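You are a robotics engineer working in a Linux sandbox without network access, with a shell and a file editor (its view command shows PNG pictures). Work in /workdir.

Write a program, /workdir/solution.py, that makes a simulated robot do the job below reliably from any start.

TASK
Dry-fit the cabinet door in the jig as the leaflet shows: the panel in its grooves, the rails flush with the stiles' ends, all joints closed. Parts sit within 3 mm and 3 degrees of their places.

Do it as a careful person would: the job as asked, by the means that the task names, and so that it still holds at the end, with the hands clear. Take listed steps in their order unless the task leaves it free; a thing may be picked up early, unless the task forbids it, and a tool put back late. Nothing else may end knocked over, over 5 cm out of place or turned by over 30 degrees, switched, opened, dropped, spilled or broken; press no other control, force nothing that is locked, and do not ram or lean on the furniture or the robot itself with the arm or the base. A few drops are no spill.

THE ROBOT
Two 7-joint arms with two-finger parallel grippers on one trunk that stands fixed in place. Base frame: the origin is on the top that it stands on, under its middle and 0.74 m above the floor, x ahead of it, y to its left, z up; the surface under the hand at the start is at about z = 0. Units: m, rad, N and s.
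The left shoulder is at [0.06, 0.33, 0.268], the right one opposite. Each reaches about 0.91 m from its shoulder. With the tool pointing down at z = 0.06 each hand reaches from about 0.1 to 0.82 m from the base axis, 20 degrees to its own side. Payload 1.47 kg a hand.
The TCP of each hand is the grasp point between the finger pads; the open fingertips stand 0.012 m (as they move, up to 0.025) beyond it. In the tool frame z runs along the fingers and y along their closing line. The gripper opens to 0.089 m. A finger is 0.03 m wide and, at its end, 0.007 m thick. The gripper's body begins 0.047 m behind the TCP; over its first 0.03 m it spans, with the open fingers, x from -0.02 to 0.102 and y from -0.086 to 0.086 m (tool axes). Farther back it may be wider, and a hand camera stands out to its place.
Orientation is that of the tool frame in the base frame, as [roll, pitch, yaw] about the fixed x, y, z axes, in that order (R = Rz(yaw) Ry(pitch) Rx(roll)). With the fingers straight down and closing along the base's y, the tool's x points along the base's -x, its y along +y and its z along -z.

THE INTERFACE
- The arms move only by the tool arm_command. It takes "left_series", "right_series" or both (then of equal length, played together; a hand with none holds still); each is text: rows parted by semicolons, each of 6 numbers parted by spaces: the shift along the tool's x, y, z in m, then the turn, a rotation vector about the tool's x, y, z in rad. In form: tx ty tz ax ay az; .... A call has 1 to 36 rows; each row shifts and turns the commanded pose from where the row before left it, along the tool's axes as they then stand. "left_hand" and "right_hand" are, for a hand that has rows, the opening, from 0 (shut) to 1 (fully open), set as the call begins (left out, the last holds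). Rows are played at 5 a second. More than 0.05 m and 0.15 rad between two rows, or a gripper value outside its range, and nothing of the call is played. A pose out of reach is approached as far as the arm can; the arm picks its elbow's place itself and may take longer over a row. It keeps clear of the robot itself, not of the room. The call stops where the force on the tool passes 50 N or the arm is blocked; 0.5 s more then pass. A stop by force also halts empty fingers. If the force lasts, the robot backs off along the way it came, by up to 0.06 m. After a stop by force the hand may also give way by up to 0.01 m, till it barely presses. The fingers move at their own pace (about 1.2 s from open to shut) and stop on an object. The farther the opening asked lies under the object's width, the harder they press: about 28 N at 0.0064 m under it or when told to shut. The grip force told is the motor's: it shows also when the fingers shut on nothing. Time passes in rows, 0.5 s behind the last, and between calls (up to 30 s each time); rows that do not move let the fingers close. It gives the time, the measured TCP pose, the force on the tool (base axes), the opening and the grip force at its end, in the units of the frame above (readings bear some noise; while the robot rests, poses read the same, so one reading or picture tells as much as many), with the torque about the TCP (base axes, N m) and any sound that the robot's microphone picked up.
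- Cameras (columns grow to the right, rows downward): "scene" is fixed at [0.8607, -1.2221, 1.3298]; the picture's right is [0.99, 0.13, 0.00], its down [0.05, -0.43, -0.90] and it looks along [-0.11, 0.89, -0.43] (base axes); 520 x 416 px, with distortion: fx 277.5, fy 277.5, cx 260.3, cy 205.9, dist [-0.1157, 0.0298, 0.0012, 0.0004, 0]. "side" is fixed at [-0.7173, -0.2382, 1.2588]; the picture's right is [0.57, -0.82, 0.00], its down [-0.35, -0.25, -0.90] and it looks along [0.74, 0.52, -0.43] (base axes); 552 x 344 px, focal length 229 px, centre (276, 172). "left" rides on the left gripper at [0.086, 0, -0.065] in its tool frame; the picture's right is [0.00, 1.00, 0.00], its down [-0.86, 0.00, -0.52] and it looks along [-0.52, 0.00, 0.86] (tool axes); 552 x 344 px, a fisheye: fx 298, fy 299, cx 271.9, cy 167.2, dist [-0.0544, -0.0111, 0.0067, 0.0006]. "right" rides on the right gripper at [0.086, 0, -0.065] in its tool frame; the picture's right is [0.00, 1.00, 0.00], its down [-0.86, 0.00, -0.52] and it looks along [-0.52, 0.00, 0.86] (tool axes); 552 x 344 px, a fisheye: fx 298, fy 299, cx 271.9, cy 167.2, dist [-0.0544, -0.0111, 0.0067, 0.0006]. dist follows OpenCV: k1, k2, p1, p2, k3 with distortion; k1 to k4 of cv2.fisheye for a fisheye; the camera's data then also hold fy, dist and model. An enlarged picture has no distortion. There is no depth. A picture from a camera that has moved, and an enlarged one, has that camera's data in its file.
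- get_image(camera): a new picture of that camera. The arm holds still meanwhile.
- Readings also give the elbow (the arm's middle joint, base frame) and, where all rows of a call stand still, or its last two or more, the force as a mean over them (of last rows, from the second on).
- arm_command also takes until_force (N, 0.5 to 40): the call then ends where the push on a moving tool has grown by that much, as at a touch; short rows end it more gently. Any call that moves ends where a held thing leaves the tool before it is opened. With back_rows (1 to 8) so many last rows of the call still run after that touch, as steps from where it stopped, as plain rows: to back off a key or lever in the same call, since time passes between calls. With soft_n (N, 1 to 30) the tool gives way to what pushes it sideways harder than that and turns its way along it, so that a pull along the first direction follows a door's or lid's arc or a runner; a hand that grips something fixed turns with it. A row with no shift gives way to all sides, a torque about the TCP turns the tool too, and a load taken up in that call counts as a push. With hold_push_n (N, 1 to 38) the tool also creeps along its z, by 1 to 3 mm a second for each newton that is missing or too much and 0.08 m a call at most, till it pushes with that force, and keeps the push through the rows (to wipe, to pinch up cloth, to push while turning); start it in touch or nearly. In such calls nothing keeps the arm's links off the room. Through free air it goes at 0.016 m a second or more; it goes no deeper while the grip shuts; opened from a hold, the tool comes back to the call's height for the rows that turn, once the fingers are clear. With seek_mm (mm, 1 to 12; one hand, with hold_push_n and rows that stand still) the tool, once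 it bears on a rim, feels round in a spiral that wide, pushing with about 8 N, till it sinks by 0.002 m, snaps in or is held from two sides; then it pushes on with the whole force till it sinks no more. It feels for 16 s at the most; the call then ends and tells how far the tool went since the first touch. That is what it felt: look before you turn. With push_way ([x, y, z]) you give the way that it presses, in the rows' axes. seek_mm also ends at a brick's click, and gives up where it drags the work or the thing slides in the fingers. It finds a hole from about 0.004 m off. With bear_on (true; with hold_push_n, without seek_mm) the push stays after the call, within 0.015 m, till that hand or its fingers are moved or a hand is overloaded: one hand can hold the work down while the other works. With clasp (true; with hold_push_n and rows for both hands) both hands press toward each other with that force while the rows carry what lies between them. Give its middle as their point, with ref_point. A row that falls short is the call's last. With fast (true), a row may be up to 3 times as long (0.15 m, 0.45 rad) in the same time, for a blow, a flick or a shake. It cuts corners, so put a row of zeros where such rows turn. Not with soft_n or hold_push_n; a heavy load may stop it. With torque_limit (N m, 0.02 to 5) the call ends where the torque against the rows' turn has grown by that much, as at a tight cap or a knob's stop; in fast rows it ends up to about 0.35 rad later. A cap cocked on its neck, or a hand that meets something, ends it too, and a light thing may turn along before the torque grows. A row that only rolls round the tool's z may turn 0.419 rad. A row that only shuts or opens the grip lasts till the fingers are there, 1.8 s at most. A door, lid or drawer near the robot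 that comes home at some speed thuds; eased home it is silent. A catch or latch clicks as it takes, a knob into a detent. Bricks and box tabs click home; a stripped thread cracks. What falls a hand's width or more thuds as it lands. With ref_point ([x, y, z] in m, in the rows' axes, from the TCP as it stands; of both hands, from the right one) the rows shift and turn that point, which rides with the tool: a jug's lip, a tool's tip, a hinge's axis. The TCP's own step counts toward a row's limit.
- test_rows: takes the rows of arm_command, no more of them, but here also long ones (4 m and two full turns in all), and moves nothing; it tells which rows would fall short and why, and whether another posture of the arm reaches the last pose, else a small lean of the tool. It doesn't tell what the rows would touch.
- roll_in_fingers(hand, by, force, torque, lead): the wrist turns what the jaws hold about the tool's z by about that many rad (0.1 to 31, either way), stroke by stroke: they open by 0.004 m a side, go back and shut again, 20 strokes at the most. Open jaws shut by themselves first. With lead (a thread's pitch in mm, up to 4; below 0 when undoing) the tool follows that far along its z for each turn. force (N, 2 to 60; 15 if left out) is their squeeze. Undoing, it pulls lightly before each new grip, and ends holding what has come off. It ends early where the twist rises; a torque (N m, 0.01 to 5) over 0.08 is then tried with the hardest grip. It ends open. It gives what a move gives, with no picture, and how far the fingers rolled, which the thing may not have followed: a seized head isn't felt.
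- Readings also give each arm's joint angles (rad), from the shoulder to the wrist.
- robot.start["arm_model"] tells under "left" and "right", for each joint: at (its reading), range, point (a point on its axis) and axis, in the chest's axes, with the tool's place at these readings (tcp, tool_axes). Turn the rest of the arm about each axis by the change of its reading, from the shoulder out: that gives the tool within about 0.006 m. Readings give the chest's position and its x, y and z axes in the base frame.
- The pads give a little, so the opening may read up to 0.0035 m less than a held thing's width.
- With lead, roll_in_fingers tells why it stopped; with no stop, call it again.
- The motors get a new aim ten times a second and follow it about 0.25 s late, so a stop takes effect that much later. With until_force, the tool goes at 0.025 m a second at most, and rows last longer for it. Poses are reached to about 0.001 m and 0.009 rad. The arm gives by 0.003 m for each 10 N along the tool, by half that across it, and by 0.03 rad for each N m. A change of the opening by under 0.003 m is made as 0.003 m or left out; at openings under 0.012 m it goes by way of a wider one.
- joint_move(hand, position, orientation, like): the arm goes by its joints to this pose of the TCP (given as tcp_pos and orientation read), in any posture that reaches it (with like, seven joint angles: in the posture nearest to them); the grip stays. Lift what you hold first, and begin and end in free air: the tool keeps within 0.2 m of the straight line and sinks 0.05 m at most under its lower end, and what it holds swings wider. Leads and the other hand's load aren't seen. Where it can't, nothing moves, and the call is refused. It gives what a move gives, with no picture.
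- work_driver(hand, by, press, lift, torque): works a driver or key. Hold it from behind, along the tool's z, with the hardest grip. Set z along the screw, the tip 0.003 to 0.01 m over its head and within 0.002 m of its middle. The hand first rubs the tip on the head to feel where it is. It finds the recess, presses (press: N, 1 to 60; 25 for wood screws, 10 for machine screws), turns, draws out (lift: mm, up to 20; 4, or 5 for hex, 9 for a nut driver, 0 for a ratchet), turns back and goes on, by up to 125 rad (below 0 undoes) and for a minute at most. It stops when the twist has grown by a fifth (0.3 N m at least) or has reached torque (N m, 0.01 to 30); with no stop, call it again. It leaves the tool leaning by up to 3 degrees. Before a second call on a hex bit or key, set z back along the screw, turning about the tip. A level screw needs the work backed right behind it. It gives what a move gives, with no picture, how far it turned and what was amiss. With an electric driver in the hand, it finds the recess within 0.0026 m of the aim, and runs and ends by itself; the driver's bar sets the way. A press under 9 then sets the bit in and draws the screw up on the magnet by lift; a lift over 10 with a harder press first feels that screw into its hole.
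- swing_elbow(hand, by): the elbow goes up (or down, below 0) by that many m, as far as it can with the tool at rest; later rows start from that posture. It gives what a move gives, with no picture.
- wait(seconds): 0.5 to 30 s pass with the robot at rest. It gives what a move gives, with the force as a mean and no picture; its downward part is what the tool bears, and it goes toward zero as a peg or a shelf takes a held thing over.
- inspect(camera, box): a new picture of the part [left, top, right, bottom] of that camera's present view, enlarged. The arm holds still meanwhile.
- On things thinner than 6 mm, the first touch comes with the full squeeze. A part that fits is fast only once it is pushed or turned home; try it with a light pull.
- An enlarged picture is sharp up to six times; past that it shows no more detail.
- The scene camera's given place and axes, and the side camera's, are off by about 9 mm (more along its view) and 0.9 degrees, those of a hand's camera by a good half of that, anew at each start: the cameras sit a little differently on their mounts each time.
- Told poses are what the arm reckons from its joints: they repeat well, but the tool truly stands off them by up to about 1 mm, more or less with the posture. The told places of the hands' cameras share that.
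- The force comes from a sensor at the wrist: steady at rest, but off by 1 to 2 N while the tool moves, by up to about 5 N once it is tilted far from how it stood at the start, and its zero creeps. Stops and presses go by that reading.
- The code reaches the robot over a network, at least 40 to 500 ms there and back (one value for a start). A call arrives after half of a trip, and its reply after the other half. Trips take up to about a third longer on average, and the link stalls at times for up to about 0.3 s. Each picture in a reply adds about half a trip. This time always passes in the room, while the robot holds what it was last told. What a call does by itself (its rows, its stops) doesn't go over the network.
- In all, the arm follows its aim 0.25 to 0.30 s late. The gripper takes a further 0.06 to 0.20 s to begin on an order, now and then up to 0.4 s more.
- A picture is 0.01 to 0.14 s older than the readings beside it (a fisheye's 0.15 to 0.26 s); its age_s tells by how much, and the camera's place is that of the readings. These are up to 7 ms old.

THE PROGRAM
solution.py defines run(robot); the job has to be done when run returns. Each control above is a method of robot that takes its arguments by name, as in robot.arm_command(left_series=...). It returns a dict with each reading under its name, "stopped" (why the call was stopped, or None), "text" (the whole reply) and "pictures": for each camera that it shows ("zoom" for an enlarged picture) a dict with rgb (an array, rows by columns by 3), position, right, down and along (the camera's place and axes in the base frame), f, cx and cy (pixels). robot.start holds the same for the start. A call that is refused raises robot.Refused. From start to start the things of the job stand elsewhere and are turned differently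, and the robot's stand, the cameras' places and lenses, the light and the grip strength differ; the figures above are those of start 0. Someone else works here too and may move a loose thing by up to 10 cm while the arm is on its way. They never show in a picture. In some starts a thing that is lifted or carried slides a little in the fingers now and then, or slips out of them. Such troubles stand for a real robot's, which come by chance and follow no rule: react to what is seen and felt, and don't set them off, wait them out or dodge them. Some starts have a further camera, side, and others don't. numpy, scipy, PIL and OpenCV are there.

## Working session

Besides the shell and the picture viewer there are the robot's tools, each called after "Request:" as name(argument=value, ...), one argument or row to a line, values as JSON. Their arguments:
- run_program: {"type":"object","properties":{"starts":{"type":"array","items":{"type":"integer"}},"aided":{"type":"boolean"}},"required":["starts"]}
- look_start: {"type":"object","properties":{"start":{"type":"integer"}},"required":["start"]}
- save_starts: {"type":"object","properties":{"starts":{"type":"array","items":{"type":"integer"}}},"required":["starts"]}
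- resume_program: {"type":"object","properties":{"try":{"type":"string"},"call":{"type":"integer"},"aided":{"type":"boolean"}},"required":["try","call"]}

Start 0 reads:
time_s: 0.0
left_tcp_pos: [0.3341, 0.3203, 0.3015]
left_orientation: [3.141, 0.0, -3.141]
left_contact_force: [0.1, -0.1, 0.0]
left_torque: [0.02, 0.01, 0.0]
left_grip_width: 0.0888
left_finger_force: 0.1
left_joint angles: [-0.646, -0.826, 0.464, 2.421, 0.335, 1.496, 2.796]
left_elbow: [-0.0721, 0.201, 0.5008]
right_tcp_pos: [0.4605, 0.039, 0.2672]
right_orientation: [-3.141, 0.0, -3.14]
right_contact_force: [0.1, -0.1, 0.0]
right_torque: [0.01, 0.01, 0.0]
right_grip_width: 0.0888
right_finger_force: 0.2
right_joint angles: [0.639, 0.234, 0.122, 1.637, -0.03, 1.271, -2.379]
right_elbow: [0.151, -0.2539, 0.5412]
chest position: [0.0, -0.0002, 0.268]
chest axes: [[1.0, -0.0002, 0.0], [0.0002, 1.0, 0.0], [0.0, 0.0, 1.0]]
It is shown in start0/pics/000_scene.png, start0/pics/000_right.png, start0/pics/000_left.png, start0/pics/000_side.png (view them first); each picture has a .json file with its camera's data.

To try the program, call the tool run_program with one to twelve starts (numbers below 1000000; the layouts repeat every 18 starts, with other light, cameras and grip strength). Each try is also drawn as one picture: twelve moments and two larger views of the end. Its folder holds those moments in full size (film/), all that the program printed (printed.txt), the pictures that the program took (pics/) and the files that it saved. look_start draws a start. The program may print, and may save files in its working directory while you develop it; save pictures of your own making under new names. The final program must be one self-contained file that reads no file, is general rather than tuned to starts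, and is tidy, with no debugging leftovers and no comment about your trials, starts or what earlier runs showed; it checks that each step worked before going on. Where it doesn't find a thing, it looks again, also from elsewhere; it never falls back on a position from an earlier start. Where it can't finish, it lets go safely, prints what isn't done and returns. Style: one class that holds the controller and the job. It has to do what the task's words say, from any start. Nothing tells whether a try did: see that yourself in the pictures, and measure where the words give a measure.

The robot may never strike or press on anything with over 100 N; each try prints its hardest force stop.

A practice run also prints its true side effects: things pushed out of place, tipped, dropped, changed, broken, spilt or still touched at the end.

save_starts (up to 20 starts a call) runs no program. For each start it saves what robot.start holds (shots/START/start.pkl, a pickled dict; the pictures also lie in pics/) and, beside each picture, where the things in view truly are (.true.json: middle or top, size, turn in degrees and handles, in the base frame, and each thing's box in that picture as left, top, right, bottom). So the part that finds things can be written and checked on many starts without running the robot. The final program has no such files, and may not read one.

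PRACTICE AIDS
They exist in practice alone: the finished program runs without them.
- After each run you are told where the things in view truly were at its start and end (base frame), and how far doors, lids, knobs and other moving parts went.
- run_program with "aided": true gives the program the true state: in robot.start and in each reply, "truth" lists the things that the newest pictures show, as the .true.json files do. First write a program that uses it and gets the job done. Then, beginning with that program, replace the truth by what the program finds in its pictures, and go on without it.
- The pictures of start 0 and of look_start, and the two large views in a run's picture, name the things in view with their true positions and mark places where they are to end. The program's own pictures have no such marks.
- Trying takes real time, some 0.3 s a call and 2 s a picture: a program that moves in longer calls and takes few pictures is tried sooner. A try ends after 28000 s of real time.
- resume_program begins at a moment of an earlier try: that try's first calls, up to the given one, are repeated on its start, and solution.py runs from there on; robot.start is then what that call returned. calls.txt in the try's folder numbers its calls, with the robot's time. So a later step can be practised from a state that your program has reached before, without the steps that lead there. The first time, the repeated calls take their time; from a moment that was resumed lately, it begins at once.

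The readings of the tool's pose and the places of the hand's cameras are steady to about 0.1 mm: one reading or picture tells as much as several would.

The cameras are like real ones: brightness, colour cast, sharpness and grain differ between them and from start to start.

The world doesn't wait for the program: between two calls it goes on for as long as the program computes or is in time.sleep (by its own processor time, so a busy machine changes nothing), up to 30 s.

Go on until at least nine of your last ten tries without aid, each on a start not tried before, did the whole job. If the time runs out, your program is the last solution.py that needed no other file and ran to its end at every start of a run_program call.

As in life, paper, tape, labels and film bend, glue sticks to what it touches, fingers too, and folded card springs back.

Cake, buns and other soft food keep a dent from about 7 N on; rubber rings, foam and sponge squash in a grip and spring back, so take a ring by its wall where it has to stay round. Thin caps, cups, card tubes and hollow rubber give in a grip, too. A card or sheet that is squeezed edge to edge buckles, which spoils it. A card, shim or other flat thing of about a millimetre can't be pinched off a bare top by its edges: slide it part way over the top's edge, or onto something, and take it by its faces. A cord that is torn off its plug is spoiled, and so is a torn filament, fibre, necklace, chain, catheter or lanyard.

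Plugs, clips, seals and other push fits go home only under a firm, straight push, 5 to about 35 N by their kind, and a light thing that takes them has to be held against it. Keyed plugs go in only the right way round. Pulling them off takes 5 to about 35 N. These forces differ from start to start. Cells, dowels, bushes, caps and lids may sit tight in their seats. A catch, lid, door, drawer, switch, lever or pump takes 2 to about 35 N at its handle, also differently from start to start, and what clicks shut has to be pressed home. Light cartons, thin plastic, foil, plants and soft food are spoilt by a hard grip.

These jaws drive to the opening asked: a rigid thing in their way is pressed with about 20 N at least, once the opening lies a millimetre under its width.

```bash
cd /workdir; ls -laR . | head -50; cat start0/pics/*.json; nproc; python3 -c "import cv2, scipy, numpy; print(cv2.__version__, scipy.__version__, numpy.__version__)"
```

```text
.:
total 16
drwxr-xr-x  4 agent agent 4096 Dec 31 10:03 .
drwxr-xr-x 22 root  root  4096 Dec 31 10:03 ..
drwxr-xr-x  2 agent agent 4096 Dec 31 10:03 pics
drwxr-xr-x  3 agent agent 4096 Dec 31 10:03 start0

./pics:
total 8
drwxr-xr-x 2 agent agent 4096 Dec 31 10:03 .
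drwxr-xr-x 4 agent agent 4096 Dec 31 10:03 ..

./start0:
total 12
drwxr-xr-x 3 agent agent 4096 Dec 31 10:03 .
drwxr-xr-x 4 agent agent 4096 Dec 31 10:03 ..
drwxr-xr-x 2 agent agent 4096 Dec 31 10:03 pics

./start0/pics:
total 1340
drwxr-xr-x 2 agent agent   4096 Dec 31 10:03 .
drwxr-xr-x 3 agent agent   4096 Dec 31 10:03 ..
-rw-r--r-- 1 agent agent    271 Jan  1  1970 000_left.json
-rw-r--r-- 1 agent agent 318540 Jan  1  1970 000_left.png
-rw-r--r-- 1 agent agent    273 Jan  1  1970 000_right.json
-rw-r--r-- 1 agent agent 322608 Jan  1  1970 000_right.png
-rw-r--r-- 1 agent agent    276 Jan  1  1970 000_scene.json
-rw-r--r-- 1 agent agent 356807 Jan  1  1970 000_scene.png
-rw-r--r-- 1 agent agent    200 Jan  1  1970 000_side.json
-rw-r--r-- 1 agent agent 341400 Jan  1  1970 000_side.png
{"position": [0.2473, 0.32, 0.3655], "right": [-0.0019, 1.0, -0.0005], "down": [0.8563, 0.0019, 0.5165], "along": [0.5165, 0.0006, -0.8563], "f": 298.0, "cx": 271.9, "cy": 167.2, "fy": 299.0, "dist": [-0.0544, -0.0111, 0.0067, 0.0006], "model": "fisheye", "age_s": 0.171}{"position": [0.3741, 0.0383, 0.3317], "right": [-0.0038, 1.0, -0.0004], "down": [0.8561, 0.0035, 0.5168], "along": [0.5168, 0.0017, -0.8561], "f": 298.0, "cx": 271.9, "cy": 167.2, "fy": 299.0, "dist": [-0.0544, -0.0111, 0.0067, 0.0006], "model": "fisheye", "age_s": 0.243}{"position": [0.8607, -1.2221, 1.3298], "right": [0.9921, 0.1256, 0.0], "down": [0.0543, -0.4291, -0.9016], "along": [-0.1133, 0.8945, -0.4326], "f": 277.5, "cx": 260.3, "cy": 205.9, "fy": 277.5, "dist": [-0.1157, 0.0298, 0.0012, 0.0004, 0], "model": "radial", "age_s": 0.053}{"position": [-0.7173, -0.2382, 1.2588], "right": [0.5739, -0.8189, 0.0], "down": [-0.3532, -0.2475, -0.9022], "along": [0.7389, 0.5178, -0.4312], "f": 228.9, "cx": 276.0, "cy": 172.0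, "age_s": 0.039}2
4.12.0 1.16.1 2.3.5
```

View /workdir/start0/pics/000_scene.png

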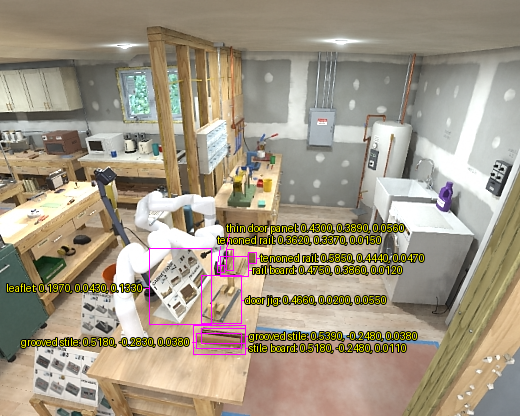

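View /workdir/start0/pics/000_right.png

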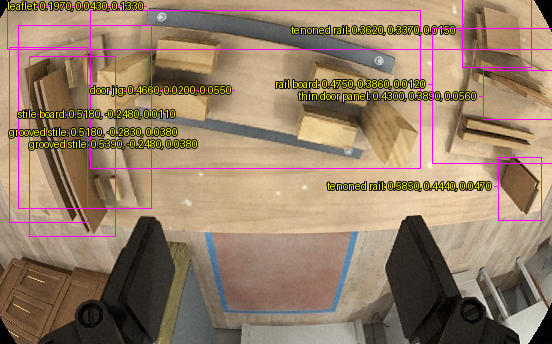

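View /workdir/start0/pics/000_left.png

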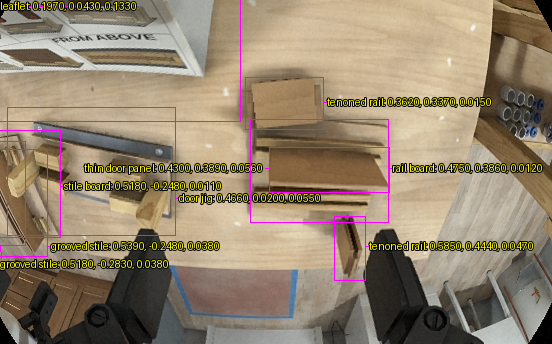

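View /workdir/start0/pics/000_side.png

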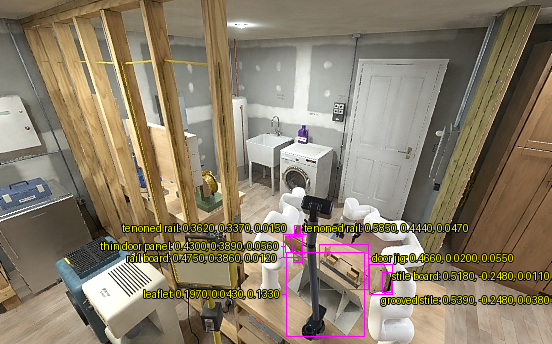

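Request:
save_starts(
  starts=[0,1,2,3,4,5,6,7,8,9,10,11,12,13,14,15,16,17],
)

```text
shots/0: start.pkl, pics/000_scene.true.json, pics/000_right.true.json, pics/000_left.true.json, pics/000_side.true.json
shots/1: start.pkl, pics/000_scene.true.json, pics/000_right.true.json, pics/000_left.true.json, pics/000_side.true.json
shots/2: start.pkl, pics/000_scene.true.json, pics/000_right.true.json, pics/000_left.true.json
shots/3: start.pkl, 
shots/4: start.pkl, pics/000_scene.true.json, pics/000_right.true.json, pics/000_left.true.json, pics/000_side.true.json
shots/5: start.pkl, pics/000_scene.true.json, pics/000_right.true.json, pics/000_left.true.json, pics/000_side.true.json
shots/6: start.pkl, pics/000_scene.true.json, pics/000_right.true.json, pics/000_left.true.json, pics/000_side.true.json
shots/7: start.pkl, pics/000_scene.true.json, pics/000_right.true.json, pics/000_left.true.json, pics/000_side.true.json
shots/8: start.pkl, pics/000_scene.true.json, pics/000_right.true.json, pics/000_left.true.json
shots/9: start.pkl, pics/000_scene.true.json, pics/000_right.true.json, pics/000_left.true.json, pics/000_side.true.json
shots/10: start.pkl, pics/000_scene.true.json, pics/000_right.true.json, pics/000_left.true.json, pics/000_side.true.json
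shots/11: start.pkl, 
shots/12: start.pkl, pics/000_scene.true.json, pics/000_right.true.json, pics/000_left.true.json
shots/13: start.pkl, 
shots/14: start.pkl, pics/000_scene.true.json, pics/000_right.true.json, pics/000_left.true.json, pics/000_side.true.json
shots/15: start.pkl, 
shots/16: start.pkl, pics/000_scene.true.json, pics/000_right.true.json, pics/000_left.true.json, pics/000_side.true.json
shots/17: start.pkl, pics/000_scene.true.json, pics/000_right.true.json, pics/000_left.true.json, pics/000_side.true.json
```

```bash
cd /workdir; ls -R shots | head -40; cat shots/0/pics/*scene.true.json
```

```text
shots:
0
1
10
11
12
13
14
15
16
17
2
3
4
5
6
7
8
9

shots/0:
pics
start.pkl

shots/0/pics:
000_left.json
000_left.png
000_left.true.json
000_right.json
000_right.png
000_right.true.json
000_scene.json
000_scene.png
000_scene.true.json
000_side.json
000_side.png
000_side.true.json

shots/1:
pics
{"time_s": 0.0, "things": [{"name": "door jig", "centre": [0.466, 0.02, 0.055], "size": [0.29, 0.14, 0.11], "yaw": -102.0, "tilt": 0, "foot_top_z": [0.0, 0.11], "box": [201, 275, 241, 323]}, {"name": "grooved stile", "centre": [0.539, -0.248, 0.038], "size": [0.24, 0.019, 0.057], "yaw": -179.0, "tilt": 0, "foot_top_z": [0.009, 0.066], "box": [201, 328, 245, 343]}, {"name": "tenoned rail", "centre": [0.585, 0.444, 0.047], "size": [0.057, 0.019, 0.095], "yaw": 179.0, "tilt": 0, "foot_top_z": [0.0, 0.095], "box": [248, 252, 256, 263]}, {"name": "tenoned rail", "centre": [0.362, 0.337, 0.015], "size": [0.057, 0.019, 0.095], "yaw": -174.0, "tilt": 91, "foot_top_z": [0.0, 0.03], "box": [217, 265, 224, 272]}, {"name": "thin door panel", "centre": [0.43, 0.389, 0.056], "size": [0.144, 0.006, 0.094], "yaw": 86.0, "tilt": 0, "foot_top_z": [0.009, 0.103], "box": [226, 249, 233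, 270]}, {"name": "grooved stile", "centre": [0.518, -0.283, 0.038], "size": [0.24, 0.019, 0.057], "yaw": -180.0, "tilt": 180, "foot_top_z": [0.009, 0.066], "box": [196, 333, 241, 348]}, {"name": "leaflet", "centre": [0.197, 0.043, 0.133], "size": [0.42, 0.193, 0.265], "yaw": 80.0, "tilt": 0, "foot_top_z": [0.0, 0.265], "box": [149, 248, 211, 324]}, {"name": "rail board", "centre": [0.475, 0.386, 0.012], "size": [0.19, 0.17, 0.023], "yaw": 86.0, "tilt": 0, "foot_top_z": [0.0, 0.023], "box": [220, 256, 248, 276]}, {"name": "stile board", "centre": [0.518, -0.248, 0.011], "size": [0.15, 0.26, 0.021], "yaw": 90.0, "tilt": 0, "foot_top_z": [0.0, 0.021], "box": [193, 325, 245, 354]}]}
```

```bash
cd /workdir; python3 -c "
import pickle, json, glob
for s in range(18):
    d=pickle.load(open(f'shots/{s}/start.pkl','rb'))
    print('=====',s, d['left_tcp_pos'], d['right_tcp_pos'], d['chest position'], list(d['pictures'].keys()), d['pictures']['scene']['position'] if 'scene' in d['pictures'] else None)
    seen={}
    for f in glob.glob(f'shots/{s}/pics/*.true.json'):
        for t in json.load(open(f))['things']:
            t.pop('box'); seen[json.dumps(t)]=t
    for t in sorted(seen.values(), key=lambda t:t['name']): print('  ',t['name'],t['centre'],t['size'],t['yaw'],t['tilt'],t['foot_top_z'], [k for k in t if k not in ('name','centre','size','yaw','tilt','foot_top_z')])
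d=pickle.load(open('shots/0/start.pkl','rb'))
for k,v in d.items():
    if k!='pictures': print(k,':',v)
print({k:v for k,v in d['pictures']['left'].items() if k!='rgb'})
"; ls shots/3/pics
```

```text
===== 0 [0.3341, 0.3203, 0.3015] [0.4605, 0.039, 0.2672] [0.0, -0.0002, 0.268] ['scene', 'right', 'left', 'side'] [ 0.8607 -1.2221  1.3298]
000_left.json
000_left.png
000_right.json
000_right.png
000_scene.json
000_scene.png
000_side.json
000_side.pngTraceback (most recent call last):
  File "<string>", line 9, in <module>
    t.pop('box'); seen[json.dumps(t)]=t
    ~~~~~^^^^^^^
KeyError: 'box'
```

```bash
cd /workdir; python3 -c "
import pickle, json, glob
for s in range(18):
    d=pickle.load(open(f'shots/{s}/start.pkl','rb'))
    print('=====',s, d['left_tcp_pos'], d['right_tcp_pos'], d['chest position'], list(d['pictures'].keys()), d['pictures']['scene']['position'] if 'scene' in d['pictures'] else None)
    seen={}
    for f in glob.glob(f'shots/{s}/pics/*.true.json'):
        for t in json.load(open(f))['things']:
            t.pop('box',0); seen[json.dumps(t)]=t
    for t in sorted(seen.values(), key=lambda t:t['name']): print('  ',t['name'],t['centre'],t['size'],t['yaw'],t['tilt'],t['foot_top_z'], {k:t[k] for k in t if k not in ('name','centre','size','yaw','tilt','foot_top_z')} or '')
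d=pickle.load(open('shots/0/start.pkl','rb'))
for k,v in d.items():
    if k!='pictures': print(k,':',v)
print({k:v for k,v in d['pictures']['left'].items() if k!='rgb'})
"
```

```text
===== 0 [0.3341, 0.3203, 0.3015] [0.4605, 0.039, 0.2672] [0.0, -0.0002, 0.268] ['scene', 'right', 'left', 'side'] [ 0.8607 -1.2221  1.3298]
   door jig [0.466, 0.02, 0.055] [0.29, 0.14, 0.11] -102.0 0 [0.0, 0.11] 
   grooved stile [0.539, -0.248, 0.038] [0.24, 0.019, 0.057] -179.0 0 [0.009, 0.066] 
   grooved stile [0.518, -0.283, 0.038] [0.24, 0.019, 0.057] -180.0 180 [0.009, 0.066] 
   leaflet [0.197, 0.043, 0.133] [0.42, 0.193, 0.265] 80.0 0 [0.0, 0.265] 
   rail board [0.475, 0.386, 0.012] [0.19, 0.17, 0.023] 86.0 0 [0.0, 0.023] 
   stile board [0.518, -0.248, 0.011] [0.15, 0.26, 0.021] 90.0 0 [0.0, 0.021] 
   tenoned rail [0.585, 0.444, 0.047] [0.057, 0.019, 0.095] 179.0 0 [0.0, 0.095] 
   tenoned rail [0.362, 0.337, 0.015] [0.057, 0.019, 0.095] -174.0 91 [0.0, 0.03] 
   thin door panel [0.43, 0.389, 0.056] [0.144, 0.006, 0.094] 86.0 0 [0.009, 0.103] 
===== 1 [0.2121, 0.2399, 0.2838] [0.4338, -0.3299, 0.2833] [0.0001, -0.0001, 0.2679] ['scene', 'right', 'left', 'side'] [ 1.4058 -0.8206  1.2785]
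   door jig [0.529, 0.128, 0.055] [0.29, 0.14, 0.11] -2.0 0 [0.0, 0.11] 
   grooved stile [0.508, -0.056, 0.029] [0.24, 0.019, 0.057] 4.0 0 [0.0, 0.057] 
   grooved stile [0.498, -0.202, 0.038] [0.24, 0.019, 0.057] -179.0 180 [0.009, 0.066] 
   leaflet [0.19, 0.045, 0.133] [0.42, 0.193, 0.265] 98.0 0 [0.0, 0.265] 
   stile board [0.498, -0.167, 0.011] [0.15, 0.26, 0.021] 91.0 0 [0.0, 0.021] 
   tenoned rail [0.379, 0.455, 0.047] [0.057, 0.019, 0.095] -105.0 0 [0.0, 0.095] 
   tenoned rail [0.472, 0.571, 0.051] [0.057, 0.019, 0.095] 94.0 30 [0.005, 0.097] 
   thin door panel [0.443, 0.493, 0.056] [0.144, 0.006, 0.094] 89.0 6 [0.009, 0.103] 
===== 2 [0.0987, 0.8447, 0.3063] [0.3877, 0.0554, 0.329] [-0.0001, 0.0001, 0.268] ['scene', 'right', 'left'] [-0.0771  0.0041  0.7915]
   door jig [0.502, 0.016, 0.055] [0.29, 0.14, 0.11] 163.0 0 [0.0, 0.11] 
   grooved stile [0.525, -0.197, 0.034] [0.24, 0.019, 0.057] -41.0 7 [0.0, 0.068] 
   grooved stile [0.461, -0.32, 0.038] [0.24, 0.019, 0.057] 156.0 180 [0.009, 0.066] 
   leaflet [0.184, -0.006, 0.133] [0.42, 0.193, 0.265] 93.0 0 [0.0, 0.265] 
   tenoned rail [0.35, 0.405, 0.047] [0.057, 0.019, 0.095] -109.0 0 [0.0, 0.095] 
   tenoned rail [0.451, 0.393, 0.051] [0.057, 0.019, 0.095] -70.0 31 [0.005, 0.096] 
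   thin door panel [0.417, 0.403, 0.056] [0.144, 0.006, 0.094] 110.0 6 [0.009, 0.103] 
===== 3 [0.3107, 0.343, 0.3037] [0.3908, 0.0307, 0.3107] [0.0001, -0.0, 0.268] ['scene', 'right', 'left', 'side'] [ 0.8306 -0.9492  1.2051]
===== 4 [0.3204, 0.4204, 0.2884] [0.4981, 0.0122, 0.298] [-0.0, 0.0001, 0.268] ['scene', 'right', 'left', 'side'] [-0.0796  0.006   0.7884]
   door jig [0.503, 0.039, 0.055] [0.29, 0.14, 0.11] -91.0 0 [0.0, 0.11] 
   grooved stile [0.452, -0.172, 0.029] [0.24, 0.019, 0.057] 6.0 0 [0.0, 0.057] 
   grooved stile [0.516, -0.335, 0.038] [0.24, 0.019, 0.057] -179.0 180 [0.009, 0.066] 
   leaflet [0.206, 0.033, 0.133] [0.42, 0.193, 0.265] 92.0 0 [0.0, 0.265] 
   rail board [0.489, 0.389, 0.012] [0.19, 0.17, 0.023] 92.0 0 [0.0, 0.023] 
   stile board [0.516, -0.3, 0.011] [0.15, 0.26, 0.021] 91.0 0 [0.0, 0.021] 
   tenoned rail [0.367, 0.371, 0.047] [0.057, 0.019, 0.095] -97.0 0 [0.0, 0.095] 
   tenoned rail [0.463, 0.261, 0.014] [0.057, 0.019, 0.095] 101.0 90 [0.0, 0.028] 
   thin door panel [0.444, 0.387, 0.056] [0.144, 0.006, 0.094] 92.0 0 [0.009, 0.103] 
===== 5 [0.2061, 0.245, 0.3169] [0.4621, 0.0228, 0.3484] [-0.0002, -0.0002, 0.268] ['scene', 'right', 'left', 'side'] [ 0.9493 -0.9399  1.347 ]
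   door jig [0.45, 0.02, 0.055] [0.29, 0.14, 0.11] 25.0 0 [0.0, 0.11] 
   grooved stile [0.435, -0.205, 0.01] [0.24, 0.019, 0.057] 14.0 90 [0.0, 0.019] 
   grooved stile [0.511, -0.339, 0.038] [0.24, 0.019, 0.057] -161.0 180 [0.009, 0.066] 
   leaflet [0.174, 0.041, 0.133] [0.42, 0.193, 0.265] 89.0 0 [0.0, 0.265] 
   rail board [0.462, 0.359, 0.012] [0.19, 0.17, 0.023] 114.0 0 [0.0, 0.023] 
   tenoned rail [0.611, 0.449, 0.047] [0.057, 0.019, 0.095] 74.0 0 [0.0, 0.095] 
   tenoned rail [0.586, 0.337, 0.047] [0.057, 0.019, 0.095] 83.0 0 [0.0, 0.095] 
   thin door panel [0.421, 0.341, 0.056] [0.144, 0.006, 0.094] 114.0 0 [0.009, 0.103] 
===== 6 [0.109, 0.8443, 0.2372] [0.4627, -0.0136, 0.3013] [-0.0, -0.0001, 0.268] ['scene', 'right', 'left', 'side'] [ 1.2955 -0.903   1.1928]
   door jig [0.446, 0.035, 0.055] [0.29, 0.14, 0.11] 142.0 0 [0.0, 0.11] 
   grooved stile [0.511, -0.151, 0.029] [0.24, 0.019, 0.057] 175.0 0 [0.0, 0.057] 
   grooved stile [0.505, -0.344, 0.038] [0.24, 0.019, 0.057] -171.0 180 [0.009, 0.066] 
   leaflet [0.165, 0.003, 0.133] [0.42, 0.193, 0.265] 87.0 0 [0.0, 0.265] 
   stile board [0.499, -0.31, 0.011] [0.15, 0.26, 0.021] 99.0 0 [0.0, 0.021] 
   tenoned rail [0.359, 0.338, 0.047] [0.057, 0.019, 0.095] 43.0 0 [0.0, 0.095] 
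   tenoned rail [0.613, 0.275, 0.047] [0.057, 0.019, 0.095] 58.0 0 [0.0, 0.095] 
   thin door panel [0.42, 0.349, 0.056] [0.144, 0.006, 0.094] 82.0 0 [0.009, 0.103] 
===== 7 [0.237, 0.2165, 0.3192] [0.4906, -0.034, 0.3585] [0.0, 0.0001, 0.2681] ['scene', 'right', 'left', 'side'] [ 1.5173 -0.8929  1.2419]
   door jig [0.477, -0.062, 0.055] [0.29, 0.14, 0.11] 173.0 0 [0.0, 0.11] 
   grooved stile [0.485, -0.388, 0.029] [0.24, 0.019, 0.057] 167.0 0 [0.0, 0.057] 
   grooved stile [0.547, -0.285, 0.038] [0.24, 0.019, 0.057] -177.0 180 [0.009, 0.066] 
   leaflet [0.169, 0.016, 0.133] [0.42, 0.193, 0.265] 88.0 0 [0.0, 0.265] 
   rail board [0.505, 0.39, 0.012] [0.19, 0.17, 0.023] 94.0 0 [0.0, 0.023] 
   stile board [0.545, -0.25, 0.011] [0.15, 0.26, 0.021] 93.0 0 [0.0, 0.021] 
   tenoned rail [0.604, 0.239, 0.047] [0.057, 0.019, 0.095] -56.0 0 [0.0, 0.095] 
   tenoned rail [0.491, 0.42, 0.042] [0.057, 0.019, 0.095] -86.0 48 [0.003, 0.081] 
   thin door panel [0.456, 0.387, 0.056] [0.144, 0.006, 0.094] 94.0 6 [0.009, 0.103] 
===== 8 [0.2449, 0.2069, 0.324] [0.4999, -0.0909, 0.3082] [-0.0001, 0.0001, 0.2679] ['scene', 'right', 'left'] [-0.0768  0.0048  0.7919]
   door jig [0.499, 0.01, 0.055] [0.29, 0.14, 0.11] 126.0 0 [0.0, 0.11] 
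   grooved stile [0.542, -0.356, 0.029] [0.24, 0.019, 0.057] 179.0 0 [0.0, 0.057] 
   grooved stile [0.47, -0.284, 0.038] [0.24, 0.019, 0.057] -177.0 180 [0.009, 0.066] 
   leaflet [0.208, 0.033, 0.133] [0.42, 0.193, 0.265] 89.0 0 [0.0, 0.265] 
   rail board [0.473, 0.404, 0.012] [0.19, 0.17, 0.023] 112.0 0 [0.0, 0.023] 
   stile board [0.468, -0.249, 0.011] [0.15, 0.26, 0.021] 93.0 0 [0.0, 0.021] 
   tenoned rail [0.628, 0.252, 0.047] [0.057, 0.019, 0.095] 96.0 0 [0.0, 0.095] 
   tenoned rail [0.406, 0.293, 0.047] [0.057, 0.019, 0.095] 24.0 0 [0.0, 0.095] 
   thin door panel [0.432, 0.387, 0.056] [0.144, 0.006, 0.094] 112.0 0 [0.009, 0.103] 
===== 9 [0.0707, 0.8462, 0.3068] [0.4611, 0.043, 0.3409] [0.0001, 0.0001, 0.268] ['scene', 'right', 'left', 'side'] [ 1.0379 -0.8864  1.2554]
   door jig [0.478, 0.121, 0.055] [0.29, 0.14, 0.11] 172.0 0 [0.0, 0.11] 
   grooved stile [0.551, -0.152, 0.035] [0.24, 0.019, 0.057] 46.0 4 [0.0, 0.07] 
   grooved stile [0.524, -0.296, 0.038] [0.24, 0.019, 0.057] 175.0 180 [0.009, 0.066] 
   leaflet [0.197, 0.014, 0.133] [0.42, 0.193, 0.265] 92.0 0 [0.0, 0.265] 
   tenoned rail [0.531, 0.495, 0.047] [0.057, 0.019, 0.095] -42.0 0 [0.0, 0.095] 
   tenoned rail [0.357, 0.276, 0.015] [0.057, 0.019, 0.095] 1.0 90 [0.0, 0.029] 
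   thin door panel [0.418, 0.355, 0.056] [0.144, 0.006, 0.094] 90.0 0 [0.009, 0.103] 
===== 10 [0.3161, 0.3381, 0.2923] [0.4614, -0.0353, 0.3615] [-0.0, -0.0, 0.268] ['scene', 'right', 'left', 'side'] [-0.0762  0.0037  0.7925]
   door jig [0.551, 0.03, 0.055] [0.29, 0.14, 0.11] -64.0 0 [0.0, 0.11] 
   grooved stile [0.482, -0.263, 0.038] [0.24, 0.019, 0.057] -160.0 0 [0.009, 0.066] 
   grooved stile [0.506, -0.329, 0.038] [0.24, 0.019, 0.057] -160.0 180 [0.009, 0.066] 
   leaflet [0.206, -0.017, 0.133] [0.42, 0.193, 0.265] 86.0 0 [0.0, 0.265] 
   rail board [0.487, 0.348, 0.012] [0.19, 0.17, 0.023] 86.0 0 [0.0, 0.023] 
   stile board [0.494, -0.296, 0.011] [0.15, 0.26, 0.021] 110.0 0 [0.0, 0.021] 
   tenoned rail [0.363, 0.28, 0.047] [0.057, 0.019, 0.095] -108.0 0 [0.0, 0.095] 
   tenoned rail [0.495, 0.459, 0.047] [0.057, 0.019, 0.095] -151.0 0 [0.0, 0.095] 
   thin door panel [0.442, 0.351, 0.056] [0.144, 0.006, 0.094] 86.0 0 [0.009, 0.103] 
===== 11 [0.2363, 0.2159, 0.3628] [0.4624, 0.023, 0.3385] [-0.0001, 0.0, 0.2679] ['scene', 'right', 'left', 'side'] [ 1.4481 -0.7945  1.4265]
===== 12 [0.3334, 0.3212, 0.365] [0.462, -0.0262, 0.3045] [-0.0001, -0.0, 0.2679] ['scene', 'right', 'left'] [-0.0771  0.0095  0.792 ]
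   door jig [0.526, -0.018, 0.055] [0.29, 0.14, 0.11] 176.0 0 [0.0, 0.11] 
   grooved stile [0.524, -0.247, 0.038] [0.24, 0.019, 0.057] -180.0 0 [0.009, 0.066] 
   grooved stile [0.524, -0.317, 0.038] [0.24, 0.019, 0.057] -180.0 180 [0.009, 0.066] 
   leaflet [0.196, -0.036, 0.133] [0.42, 0.193, 0.265] 81.0 0 [0.0, 0.265] 
   rail board [0.469, 0.405, 0.012] [0.19, 0.17, 0.023] 85.0 0 [0.0, 0.023] 
   stile board [0.524, -0.282, 0.011] [0.15, 0.26, 0.021] 90.0 0 [0.0, 0.021] 
   tenoned rail [0.567, 0.222, 0.047] [0.057, 0.019, 0.095] 179.0 0 [0.0, 0.095] 
   tenoned rail [0.599, 0.528, 0.01] [0.057, 0.019, 0.095] -45.0 90 [0.0, 0.019] 
   thin door panel [0.424, 0.409, 0.056] [0.144, 0.006, 0.094] 85.0 0 [0.009, 0.103] 
===== 13 [0.2508, 0.1996, 0.283] [0.5374, -0.0017, 0.264] [-0.0, -0.0001, 0.268] ['scene', 'right', 'left', 'side'] [-0.068   0.0036  0.805 ]
===== 14 [0.2053, 0.7032, 0.2926] [0.3893, 0.0394, 0.3465] [-0.0, -0.0, 0.2679] ['scene', 'right', 'left', 'side'] [ 1.1674 -0.9956  1.1289]
   door jig [0.455, 0.03, 0.055] [0.29, 0.14, 0.11] 117.0 0 [0.0, 0.11] 
   grooved stile [0.518, -0.375, 0.033] [0.24, 0.019, 0.057] 19.0 4 [0.0, 0.066] 
   grooved stile [0.524, -0.279, 0.038] [0.24, 0.019, 0.057] 173.0 180 [0.009, 0.066] 
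   leaflet [0.186, -0.047, 0.133] [0.42, 0.193, 0.265] 86.0 0 [0.0, 0.265] 
   tenoned rail [0.373, 0.409, 0.047] [0.057, 0.019, 0.095] -56.0 0 [0.0, 0.095] 
   tenoned rail [0.475, 0.237, 0.015] [0.057, 0.019, 0.095] 140.0 95 [-0.001, 0.031] 
   thin door panel [0.445, 0.36, 0.056] [0.144, 0.006, 0.094] 90.0 0 [0.009, 0.103] 
===== 15 [0.2973, 0.3548, 0.3543] [0.3897, 0.038, 0.2998] [0.0001, 0.0, 0.2679] ['scene', 'right', 'left', 'side'] [-7.610e-02  2.000e-04  7.925e-01]
===== 16 [0.1938, 0.7081, 0.3633] [0.462, 0.023, 0.3427] [0.0001, -0.0001, 0.2678] ['scene', 'right', 'left', 'side'] [ 2.3213 -0.2967  1.3953]
   door jig [0.455, 0.062, 0.055] [0.29, 0.14, 0.11] 92.0 0 [0.0, 0.11] 
   grooved stile [0.435, -0.13, 0.029] [0.24, 0.019, 0.057] -2.0 0 [0.0, 0.057] 
   grooved stile [0.485, -0.311, 0.038] [0.24, 0.019, 0.057] 166.0 180 [0.009, 0.066] 
   leaflet [0.177, -0.046, 0.133] [0.42, 0.193, 0.265] 87.0 0 [0.0, 0.265] 
   tenoned rail [0.36, 0.395, 0.047] [0.057, 0.019, 0.095] -65.0 0 [0.0, 0.095] 
   tenoned rail [0.588, 0.302, 0.047] [0.057, 0.019, 0.095] -149.0 0 [0.0, 0.095] 
   thin door panel [0.44, 0.372, 0.056] [0.144, 0.006, 0.094] 90.0 0 [0.009, 0.103] 
===== 17 [0.3348, 0.3196, 0.263] [0.4621, -0.0231, 0.313] [-0.0001, -0.0, 0.268] ['scene', 'right', 'left', 'side'] [-0.0793  0.0079  0.7891]
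   door jig [0.475, -0.006, 0.055] [0.29, 0.14, 0.11] -169.0 0 [0.0, 0.11] 
   grooved stile [0.442, -0.203, 0.037] [0.24, 0.019, 0.057] -30.0 8 [0.0, 0.074] 
   grooved stile [0.476, -0.323, 0.038] [0.24, 0.019, 0.057] 175.0 180 [0.009, 0.066] 
   leaflet [0.198, 0.042, 0.133] [0.42, 0.193, 0.265] 88.0 0 [0.0, 0.265] 
   rail board [0.484, 0.282, 0.012] [0.19, 0.17, 0.023] 65.0 0 [0.0, 0.023] 
   stile board [0.479, -0.288, 0.011] [0.15, 0.26, 0.021] 85.0 0 [0.0, 0.021] 
   tenoned rail [0.631, 0.34, 0.047] [0.057, 0.019, 0.095] 99.0 0 [0.0, 0.095] 
   tenoned rail [0.513, 0.494, 0.047] [0.057, 0.019, 0.095] -170.0 0 [0.0, 0.095] 
   thin door panel [0.443, 0.301, 0.056] [0.144, 0.006, 0.094] 65.0 0 [0.009, 0.103] 
stopped : None
text : time_s: 0.0
left_tcp_pos: [0.3341, 0.3203, 0.3015]
left_orientation: [3.141, 0.0, -3.141]
left_contact_force: [0.1, -0.1, 0.0]
left_torque: [0.02, 0.01, 0.0]
left_grip_width: 0.0888
left_finger_force: 0.1
left_joint angles: [-0.646, -0.826, 0.464, 2.421, 0.335, 1.496, 2.796]
left_elbow: [-0.0721, 0.201, 0.5008]
right_tcp_pos: [0.4605, 0.039, 0.2672]
right_orientation: [-3.141, 0.0, -3.14]
right_contact_force: [0.1, -0.1, 0.0]
right_torque: [0.01, 0.01, 0.0]
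right_grip_width: 0.0888
right_finger_force: 0.2
right_joint angles: [0.639, 0.234, 0.122, 1.637, -0.03, 1.271, -2.379]
right_elbow: [0.151, -0.2539, 0.5412]
chest position: [0.0, -0.0002, 0.268]
chest axes: [[1.0, -0.0002, 0.0], [0.0002, 1.0, 0.0], [0.0, 0.0, 1.0]]
time_s : 0.0
left_tcp_pos : [0.3341, 0.3203, 0.3015]
left_orientation : [3.141, 0.0, -3.141]
left_contact_force : [0.1, -0.1, 0.0]
left_torque : [0.02, 0.01, 0.0]
left_grip_width : 0.0888
left_finger_force : 0.1
left_joint angles : [-0.646, -0.826, 0.464, 2.421, 0.335, 1.496, 2.796]
left_elbow : [-0.0721, 0.201, 0.5008]
right_tcp_pos : [0.4605, 0.039, 0.2672]
right_orientation : [-3.141, 0.0, -3.14]
right_contact_force : [0.1, -0.1, 0.0]
right_torque : [0.01, 0.01, 0.0]
right_grip_width : 0.0888
right_finger_force : 0.2
right_joint angles : [0.639, 0.234, 0.122, 1.637, -0.03, 1.271, -2.379]
right_elbow : [0.151, -0.2539, 0.5412]
chest position : [0.0, -0.0002, 0.268]
chest axes : [[1.0, -0.0002, 0.0], [0.0002, 1.0, 0.0], [0.0, 0.0, 1.0]]
arm_model : {'left': {'at': [-0.64647, -0.82589, 0.46338, 2.4206, 0.3351, 1.49592, 2.79549], 'range': [[-3.05433, 3.05433], [-2.02458, 2.05949], [-3.05433, 3.05433], [-0.05236, 3.15905], [-3.05433, 3.05433], [-1.65806, 3.10669], [-3.05433, 3.05433]], 'point': [[0.06, 0.33, 0.0], [0.06, 0.33, 0.0], [-0.1119, 0.2002, 0.1987], [-0.0724, 0.2007, 0.2332], [0.2627, 0.2944, 0.2804], [0.2627, 0.2944, 0.2804], [0.3342, 0.3202, 0.1834]], 'axis': [[0.0, 0.0, -1.0], [-0.6024, 0.7982, 0.0], [0.5868, 0.4429, -0.6779], [-0.297, 0.8966, 0.3286], [-0.938, -0.3383, 0.0751], [-0.3392, 0.9407, 0.0007], [0.0005, -0.0006, 1.0]], 'slides': [False, False, False, False, False, False, False], 'tcp': [0.3341, 0.3203, 0.0336], 'tool_axes': [[-1.0, 0.0, 0.0005], [0.0, 1.0, 0.0006], [-0.0005, 0.0006, -1.0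]]}, 'right': {'at': [0.63827, 0.23422, 0.12147, 1.63782, -0.02932, 1.27077, -2.37819], 'range': [[-3.05433, 3.05433], [-2.02458, 2.05949], [-3.05433, 3.05433], [-0.05236, 3.15905], [-3.05433, 3.05433], [-1.65806, 3.10669], [-3.05433, 3.05433]], 'point': [[0.06, -0.33, 0.0], [0.06, -0.33, 0.0], [0.1146, -0.2895, 0.285], [0.1515, -0.2542, 0.2729], [0.4057, -0.0134, 0.2459], [0.4057, -0.0134, 0.2459], [0.4605, 0.0393, 0.149]], 'axis': [[0.0, 0.0, 1.0], [-0.5958, 0.8032, 0.0], [0.1864, 0.1382, 0.9727], [-0.686, 0.7271, 0.0281], [0.6893, 0.6617, -0.295], [-0.6925, 0.7214, 0.0001], [0.0004, 0.0005, -1.0]], 'slides': [False, False, False, False, False, False, False], 'tcp': [0.4606, 0.0394, -0.0008], 'tool_axes': [[-1.0, -0.0016, -0.0004], [-0.0016, 1.0, 0.0005], [0.0004, 0.0005, -1.0]]}}
{'position': array([0.2473, 0.32  , 0.3655]), 'right': array([-1.9e-03,  1.0e+00, -5.0e-04]), 'down': array([0.8563, 0.0019, 0.5165]), 'along': array([ 5.165e-01,  6.000e-04, -8.563e-01]), 'f': 298.0, 'cx': 271.9, 'cy': 167.2, 'fy': 299.0, 'dist': array([-0.0544, -0.0111,  0.0067,  0.0006]), 'model': 'fisheye', 'age_s': 0.171}
```

```bash
cd /workdir; mkdir -p dev view; cat > solution.py <<'EOF'
import numpy as np
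def run(robot):
    r=robot.inspect(camera="scene", box=[140,240,220,330])
    r=robot.inspect(camera="scene", box=[190,270,250,330])
    r=robot.inspect(camera="scene", box=[205,235,265,285])
    r=robot.inspect(camera="right", box=[80,0,430,200])
    r=robot.inspect(camera="left", box=[220,60,420,290])
    r=robot.inspect(camera="left", box=[0,0,220,120])
    print({k:v for k,v in r['pictures']['zoom'].items() if k!='rgb'}, r['pictures']['zoom']['rgb'].shape)
    print(r['text'])
    print(r.get('truth'))
EOF
```

```text
(no output)
```

Request:
run_program(
  starts=[0],
  aided=true,
)

```text
start 0: the program ran to its end; ended at 1 s after 6 calls; force stops 0; side effects: none; picture: runs/002_start0/film.png
truly, at the start (base frame, m): door jig middle [0.466, 0.02, 0.055], turned -102.0 degrees; grooved stile middle [0.539, -0.248, 0.038], turned -179.0 degrees; tenoned rail middle [0.585, 0.444, 0.047], turned 179.0 degrees; tenoned rail middle [0.362, 0.337, 0.015], turned -174.0 degrees; thin door panel middle [0.43, 0.389, 0.056], turned 86.0 degrees; grooved stile middle [0.518, -0.283, 0.038], turned -180.0 degrees; leaflet middle [0.197, 0.043, 0.133], turned 80.0 degrees; rail board middle [0.475, 0.386, 0.012], turned 86.0 degrees; stile board middle [0.518, -0.248, 0.011], turned 90.0 degrees
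truly, at the end (base frame, m): door jig middle [0.466, 0.02, 0.055], turned -102.0 degrees; grooved stile middle [0.539, -0.248, 0.038], turned -179.0 degrees; tenoned rail middle [0.585, 0.444, 0.047], turned 179.0 degrees; tenoned rail middle [0.362, 0.337, 0.015], turned -174.0 degrees; thin door panel middle [0.43, 0.389, 0.056], turned 86.0 degrees; grooved stile middle [0.518, -0.283, 0.038], turned -180.0 degrees; leaflet middle [0.197, 0.043, 0.133], turned 80.0 degrees; rail board middle [0.475, 0.386, 0.012], turned 86.0 degrees; stile board middle [0.518, -0.248, 0.011], turned 90.0 degrees
{'position': array([0.2472, 0.3201, 0.3655]), 'right': array([-2.3e-03,  1.0e+00, -5.0e-04]), 'down': array([0.8563, 0.0021, 0.5164]), 'along': array([ 5.164e-01,  8.000e-04, -8.563e-01]), 'f': 278.3, 'cx': 596.7, 'cy': 596.7, 'age_s': 0.167} (552, 552, 3)
0.93 times; it has an f, cx and cy of its own
[{'name': 'door jig', 'centre': [0.466, 0.02, 0.055], 'size': [0.29, 0.14, 0.11], 'yaw': -102.0, 'tilt': 0, 'foot_top_z': [0.0, 0.11]}, {'name': 'grooved stile', 'centre': [0.539, -0.248, 0.038], 'size': [0.24, 0.019, 0.057], 'yaw': -179.0, 'tilt': 0, 'foot_top_z': [0.009, 0.066]}, {'name': 'tenoned rail', 'centre': [0.585, 0.444, 0.047], 'size': [0.057, 0.019, 0.095], 'yaw': 179.0, 'tilt': 0, 'foot_top_z': [0.0, 0.095]}, {'name': 'tenoned rail', 'centre': [0.362, 0.337, 0.015], 'size': [0.057, 0.019, 0.095], 'yaw': -174.0, 'tilt': 91, 'foot_top_z': [0.0, 0.03]}, {'name': 'thin door panel', 'centre': [0.43, 0.389, 0.056], 'size': [0.144, 0.006, 0.094], 'yaw': 86.0, 'tilt': 0, 'foot_top_z': [0.009, 0.103]}, {'name': 'grooved stile', 'centre': [0.518, -0.283, 0.038], 'size': [0.24, 0.019, 0.057], 'yaw': -180.0, 'tilt': 180, 'foot_top_z': [0.009, 0.066]}, {'name': 'leaflet',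 'centre': [0.197, 0.043, 0.133], 'size': [0.42, 0.193, 0.265], 'yaw': 80.0, 'tilt': 0, 'foot_top_z': [0.0, 0.265]}, {'name': 'rail board', 'centre': [0.475, 0.386, 0.012], 'size': [0.19, 0.17, 0.023], 'yaw': 86.0, 'tilt': 0, 'foot_top_z': [0.0, 0.023]}, {'name': 'stile board', 'centre': [0.518, -0.248, 0.011], 'size': [0.15, 0.26, 0.021], 'yaw': 90.0, 'tilt': 0, 'foot_top_z': [0.0, 0.021]}]
```

```bash
cd /workdir; ls -R runs | head -70; cat runs/002_start0/calls.txt
```

```text
runs:
002_start0

runs/002_start0:
calls.txt
film
film.png
pics
printed.txt
solution.py

runs/002_start0/film:
00_0s.png
01_0s.png
02_0s.png
03_0s.png
04_0s.png
05_0s.png
06_1s.png
07_1s.png
08_1s.png
09_1s.png
10_1s.png
11_1s.png

runs/002_start0/pics:
000_left.json
000_left.png
000_right.json
000_right.png
000_scene.json
000_scene.png
000_side.json
000_side.png
001_zoom.json
001_zoom.png
002_zoom.json
002_zoom.png
003_zoom.json
003_zoom.png
004_zoom.json
004_zoom.png
005_zoom.json
005_zoom.png
006_zoom.json
006_zoom.png
1 0.1 s inspect
2 0.2 s inspect
3 0.4 s inspect
4 0.6 s inspect
5 0.7 s inspect
6 0.9 s inspect
```

View /workdir/runs/002_start0/film.png

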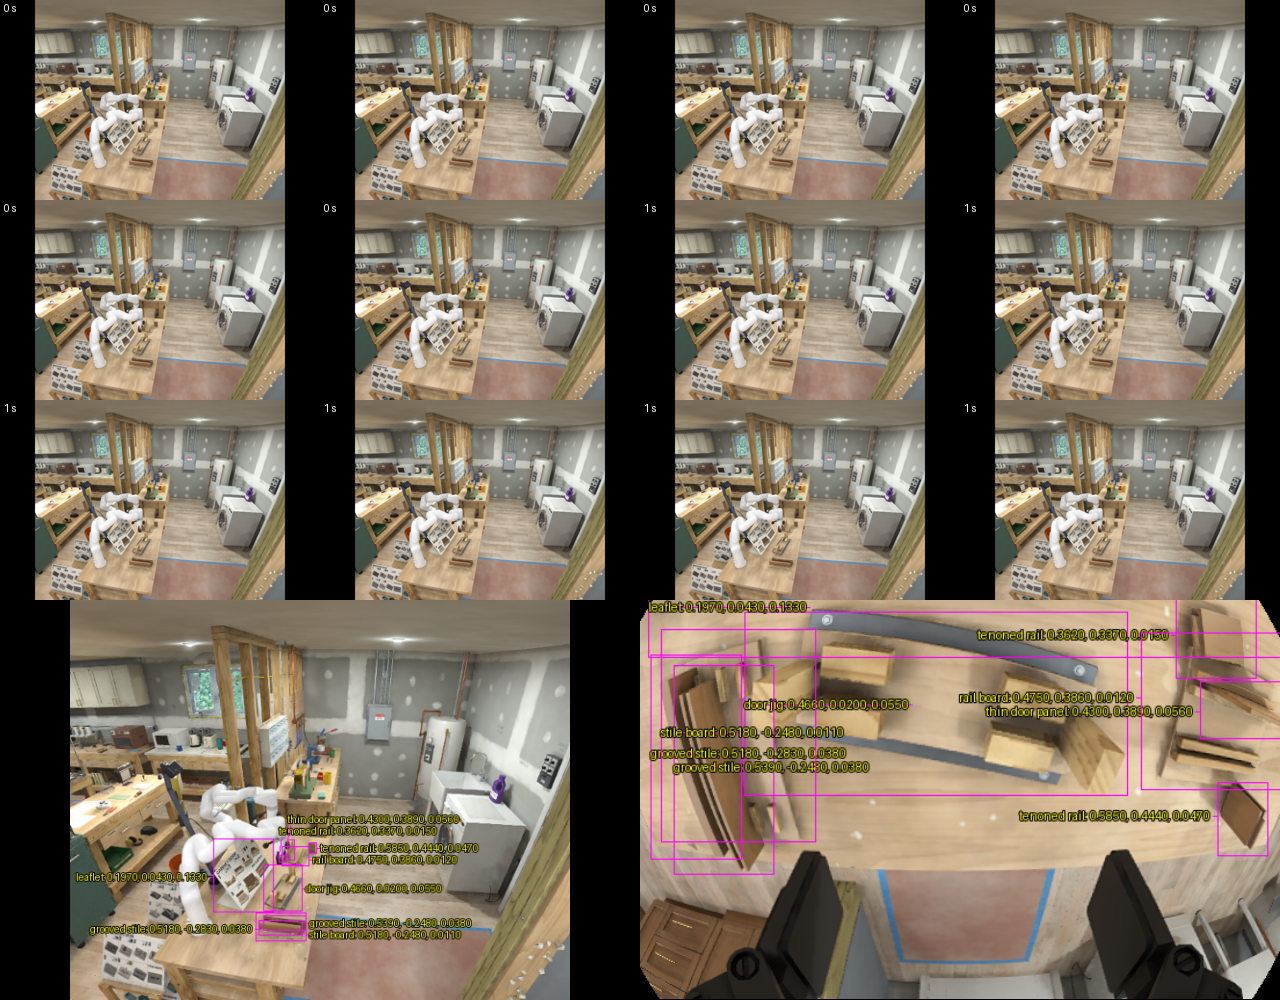

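```bash
cd /workdir; cat > dev/mont.py <<'EOF'
import sys, cv2, numpy as np
def mont(files, out, cols=2, scale=1.0):
    ims=[cv2.imread(f) if isinstance(f,str) else f for f in files]
    ims=[cv2.resize(i,None,fx=scale,fy=scale,interpolation=cv2.INTER_CUBIC if scale>1 else cv2.INTER_AREA) if scale!=1 else i for i in ims]
    h=max(i.shape[0] for i in ims); w=max(i.shape[1] for i in ims)
    rows=(len(ims)+cols-1)//cols
    M=np.zeros((rows*h,cols*w,3),np.uint8)
    for k,i in enumerate(ims):
        M[(k//cols)*h:(k//cols)*h+i.shape[0],(k%cols)*w:(k%cols)*w+i.shape[1]]=i
    cv2.imwrite(out,M)
if __name__=='__main__':
    mont(sys.argv[4:], sys.argv[1], int(sys.argv[2]), float(sys.argv[3]))
EOF
python3 dev/mont.py view/a.png 3 1 runs/002_start0/pics/00[1-6]_zoom.png
```

```text
(no output)
```

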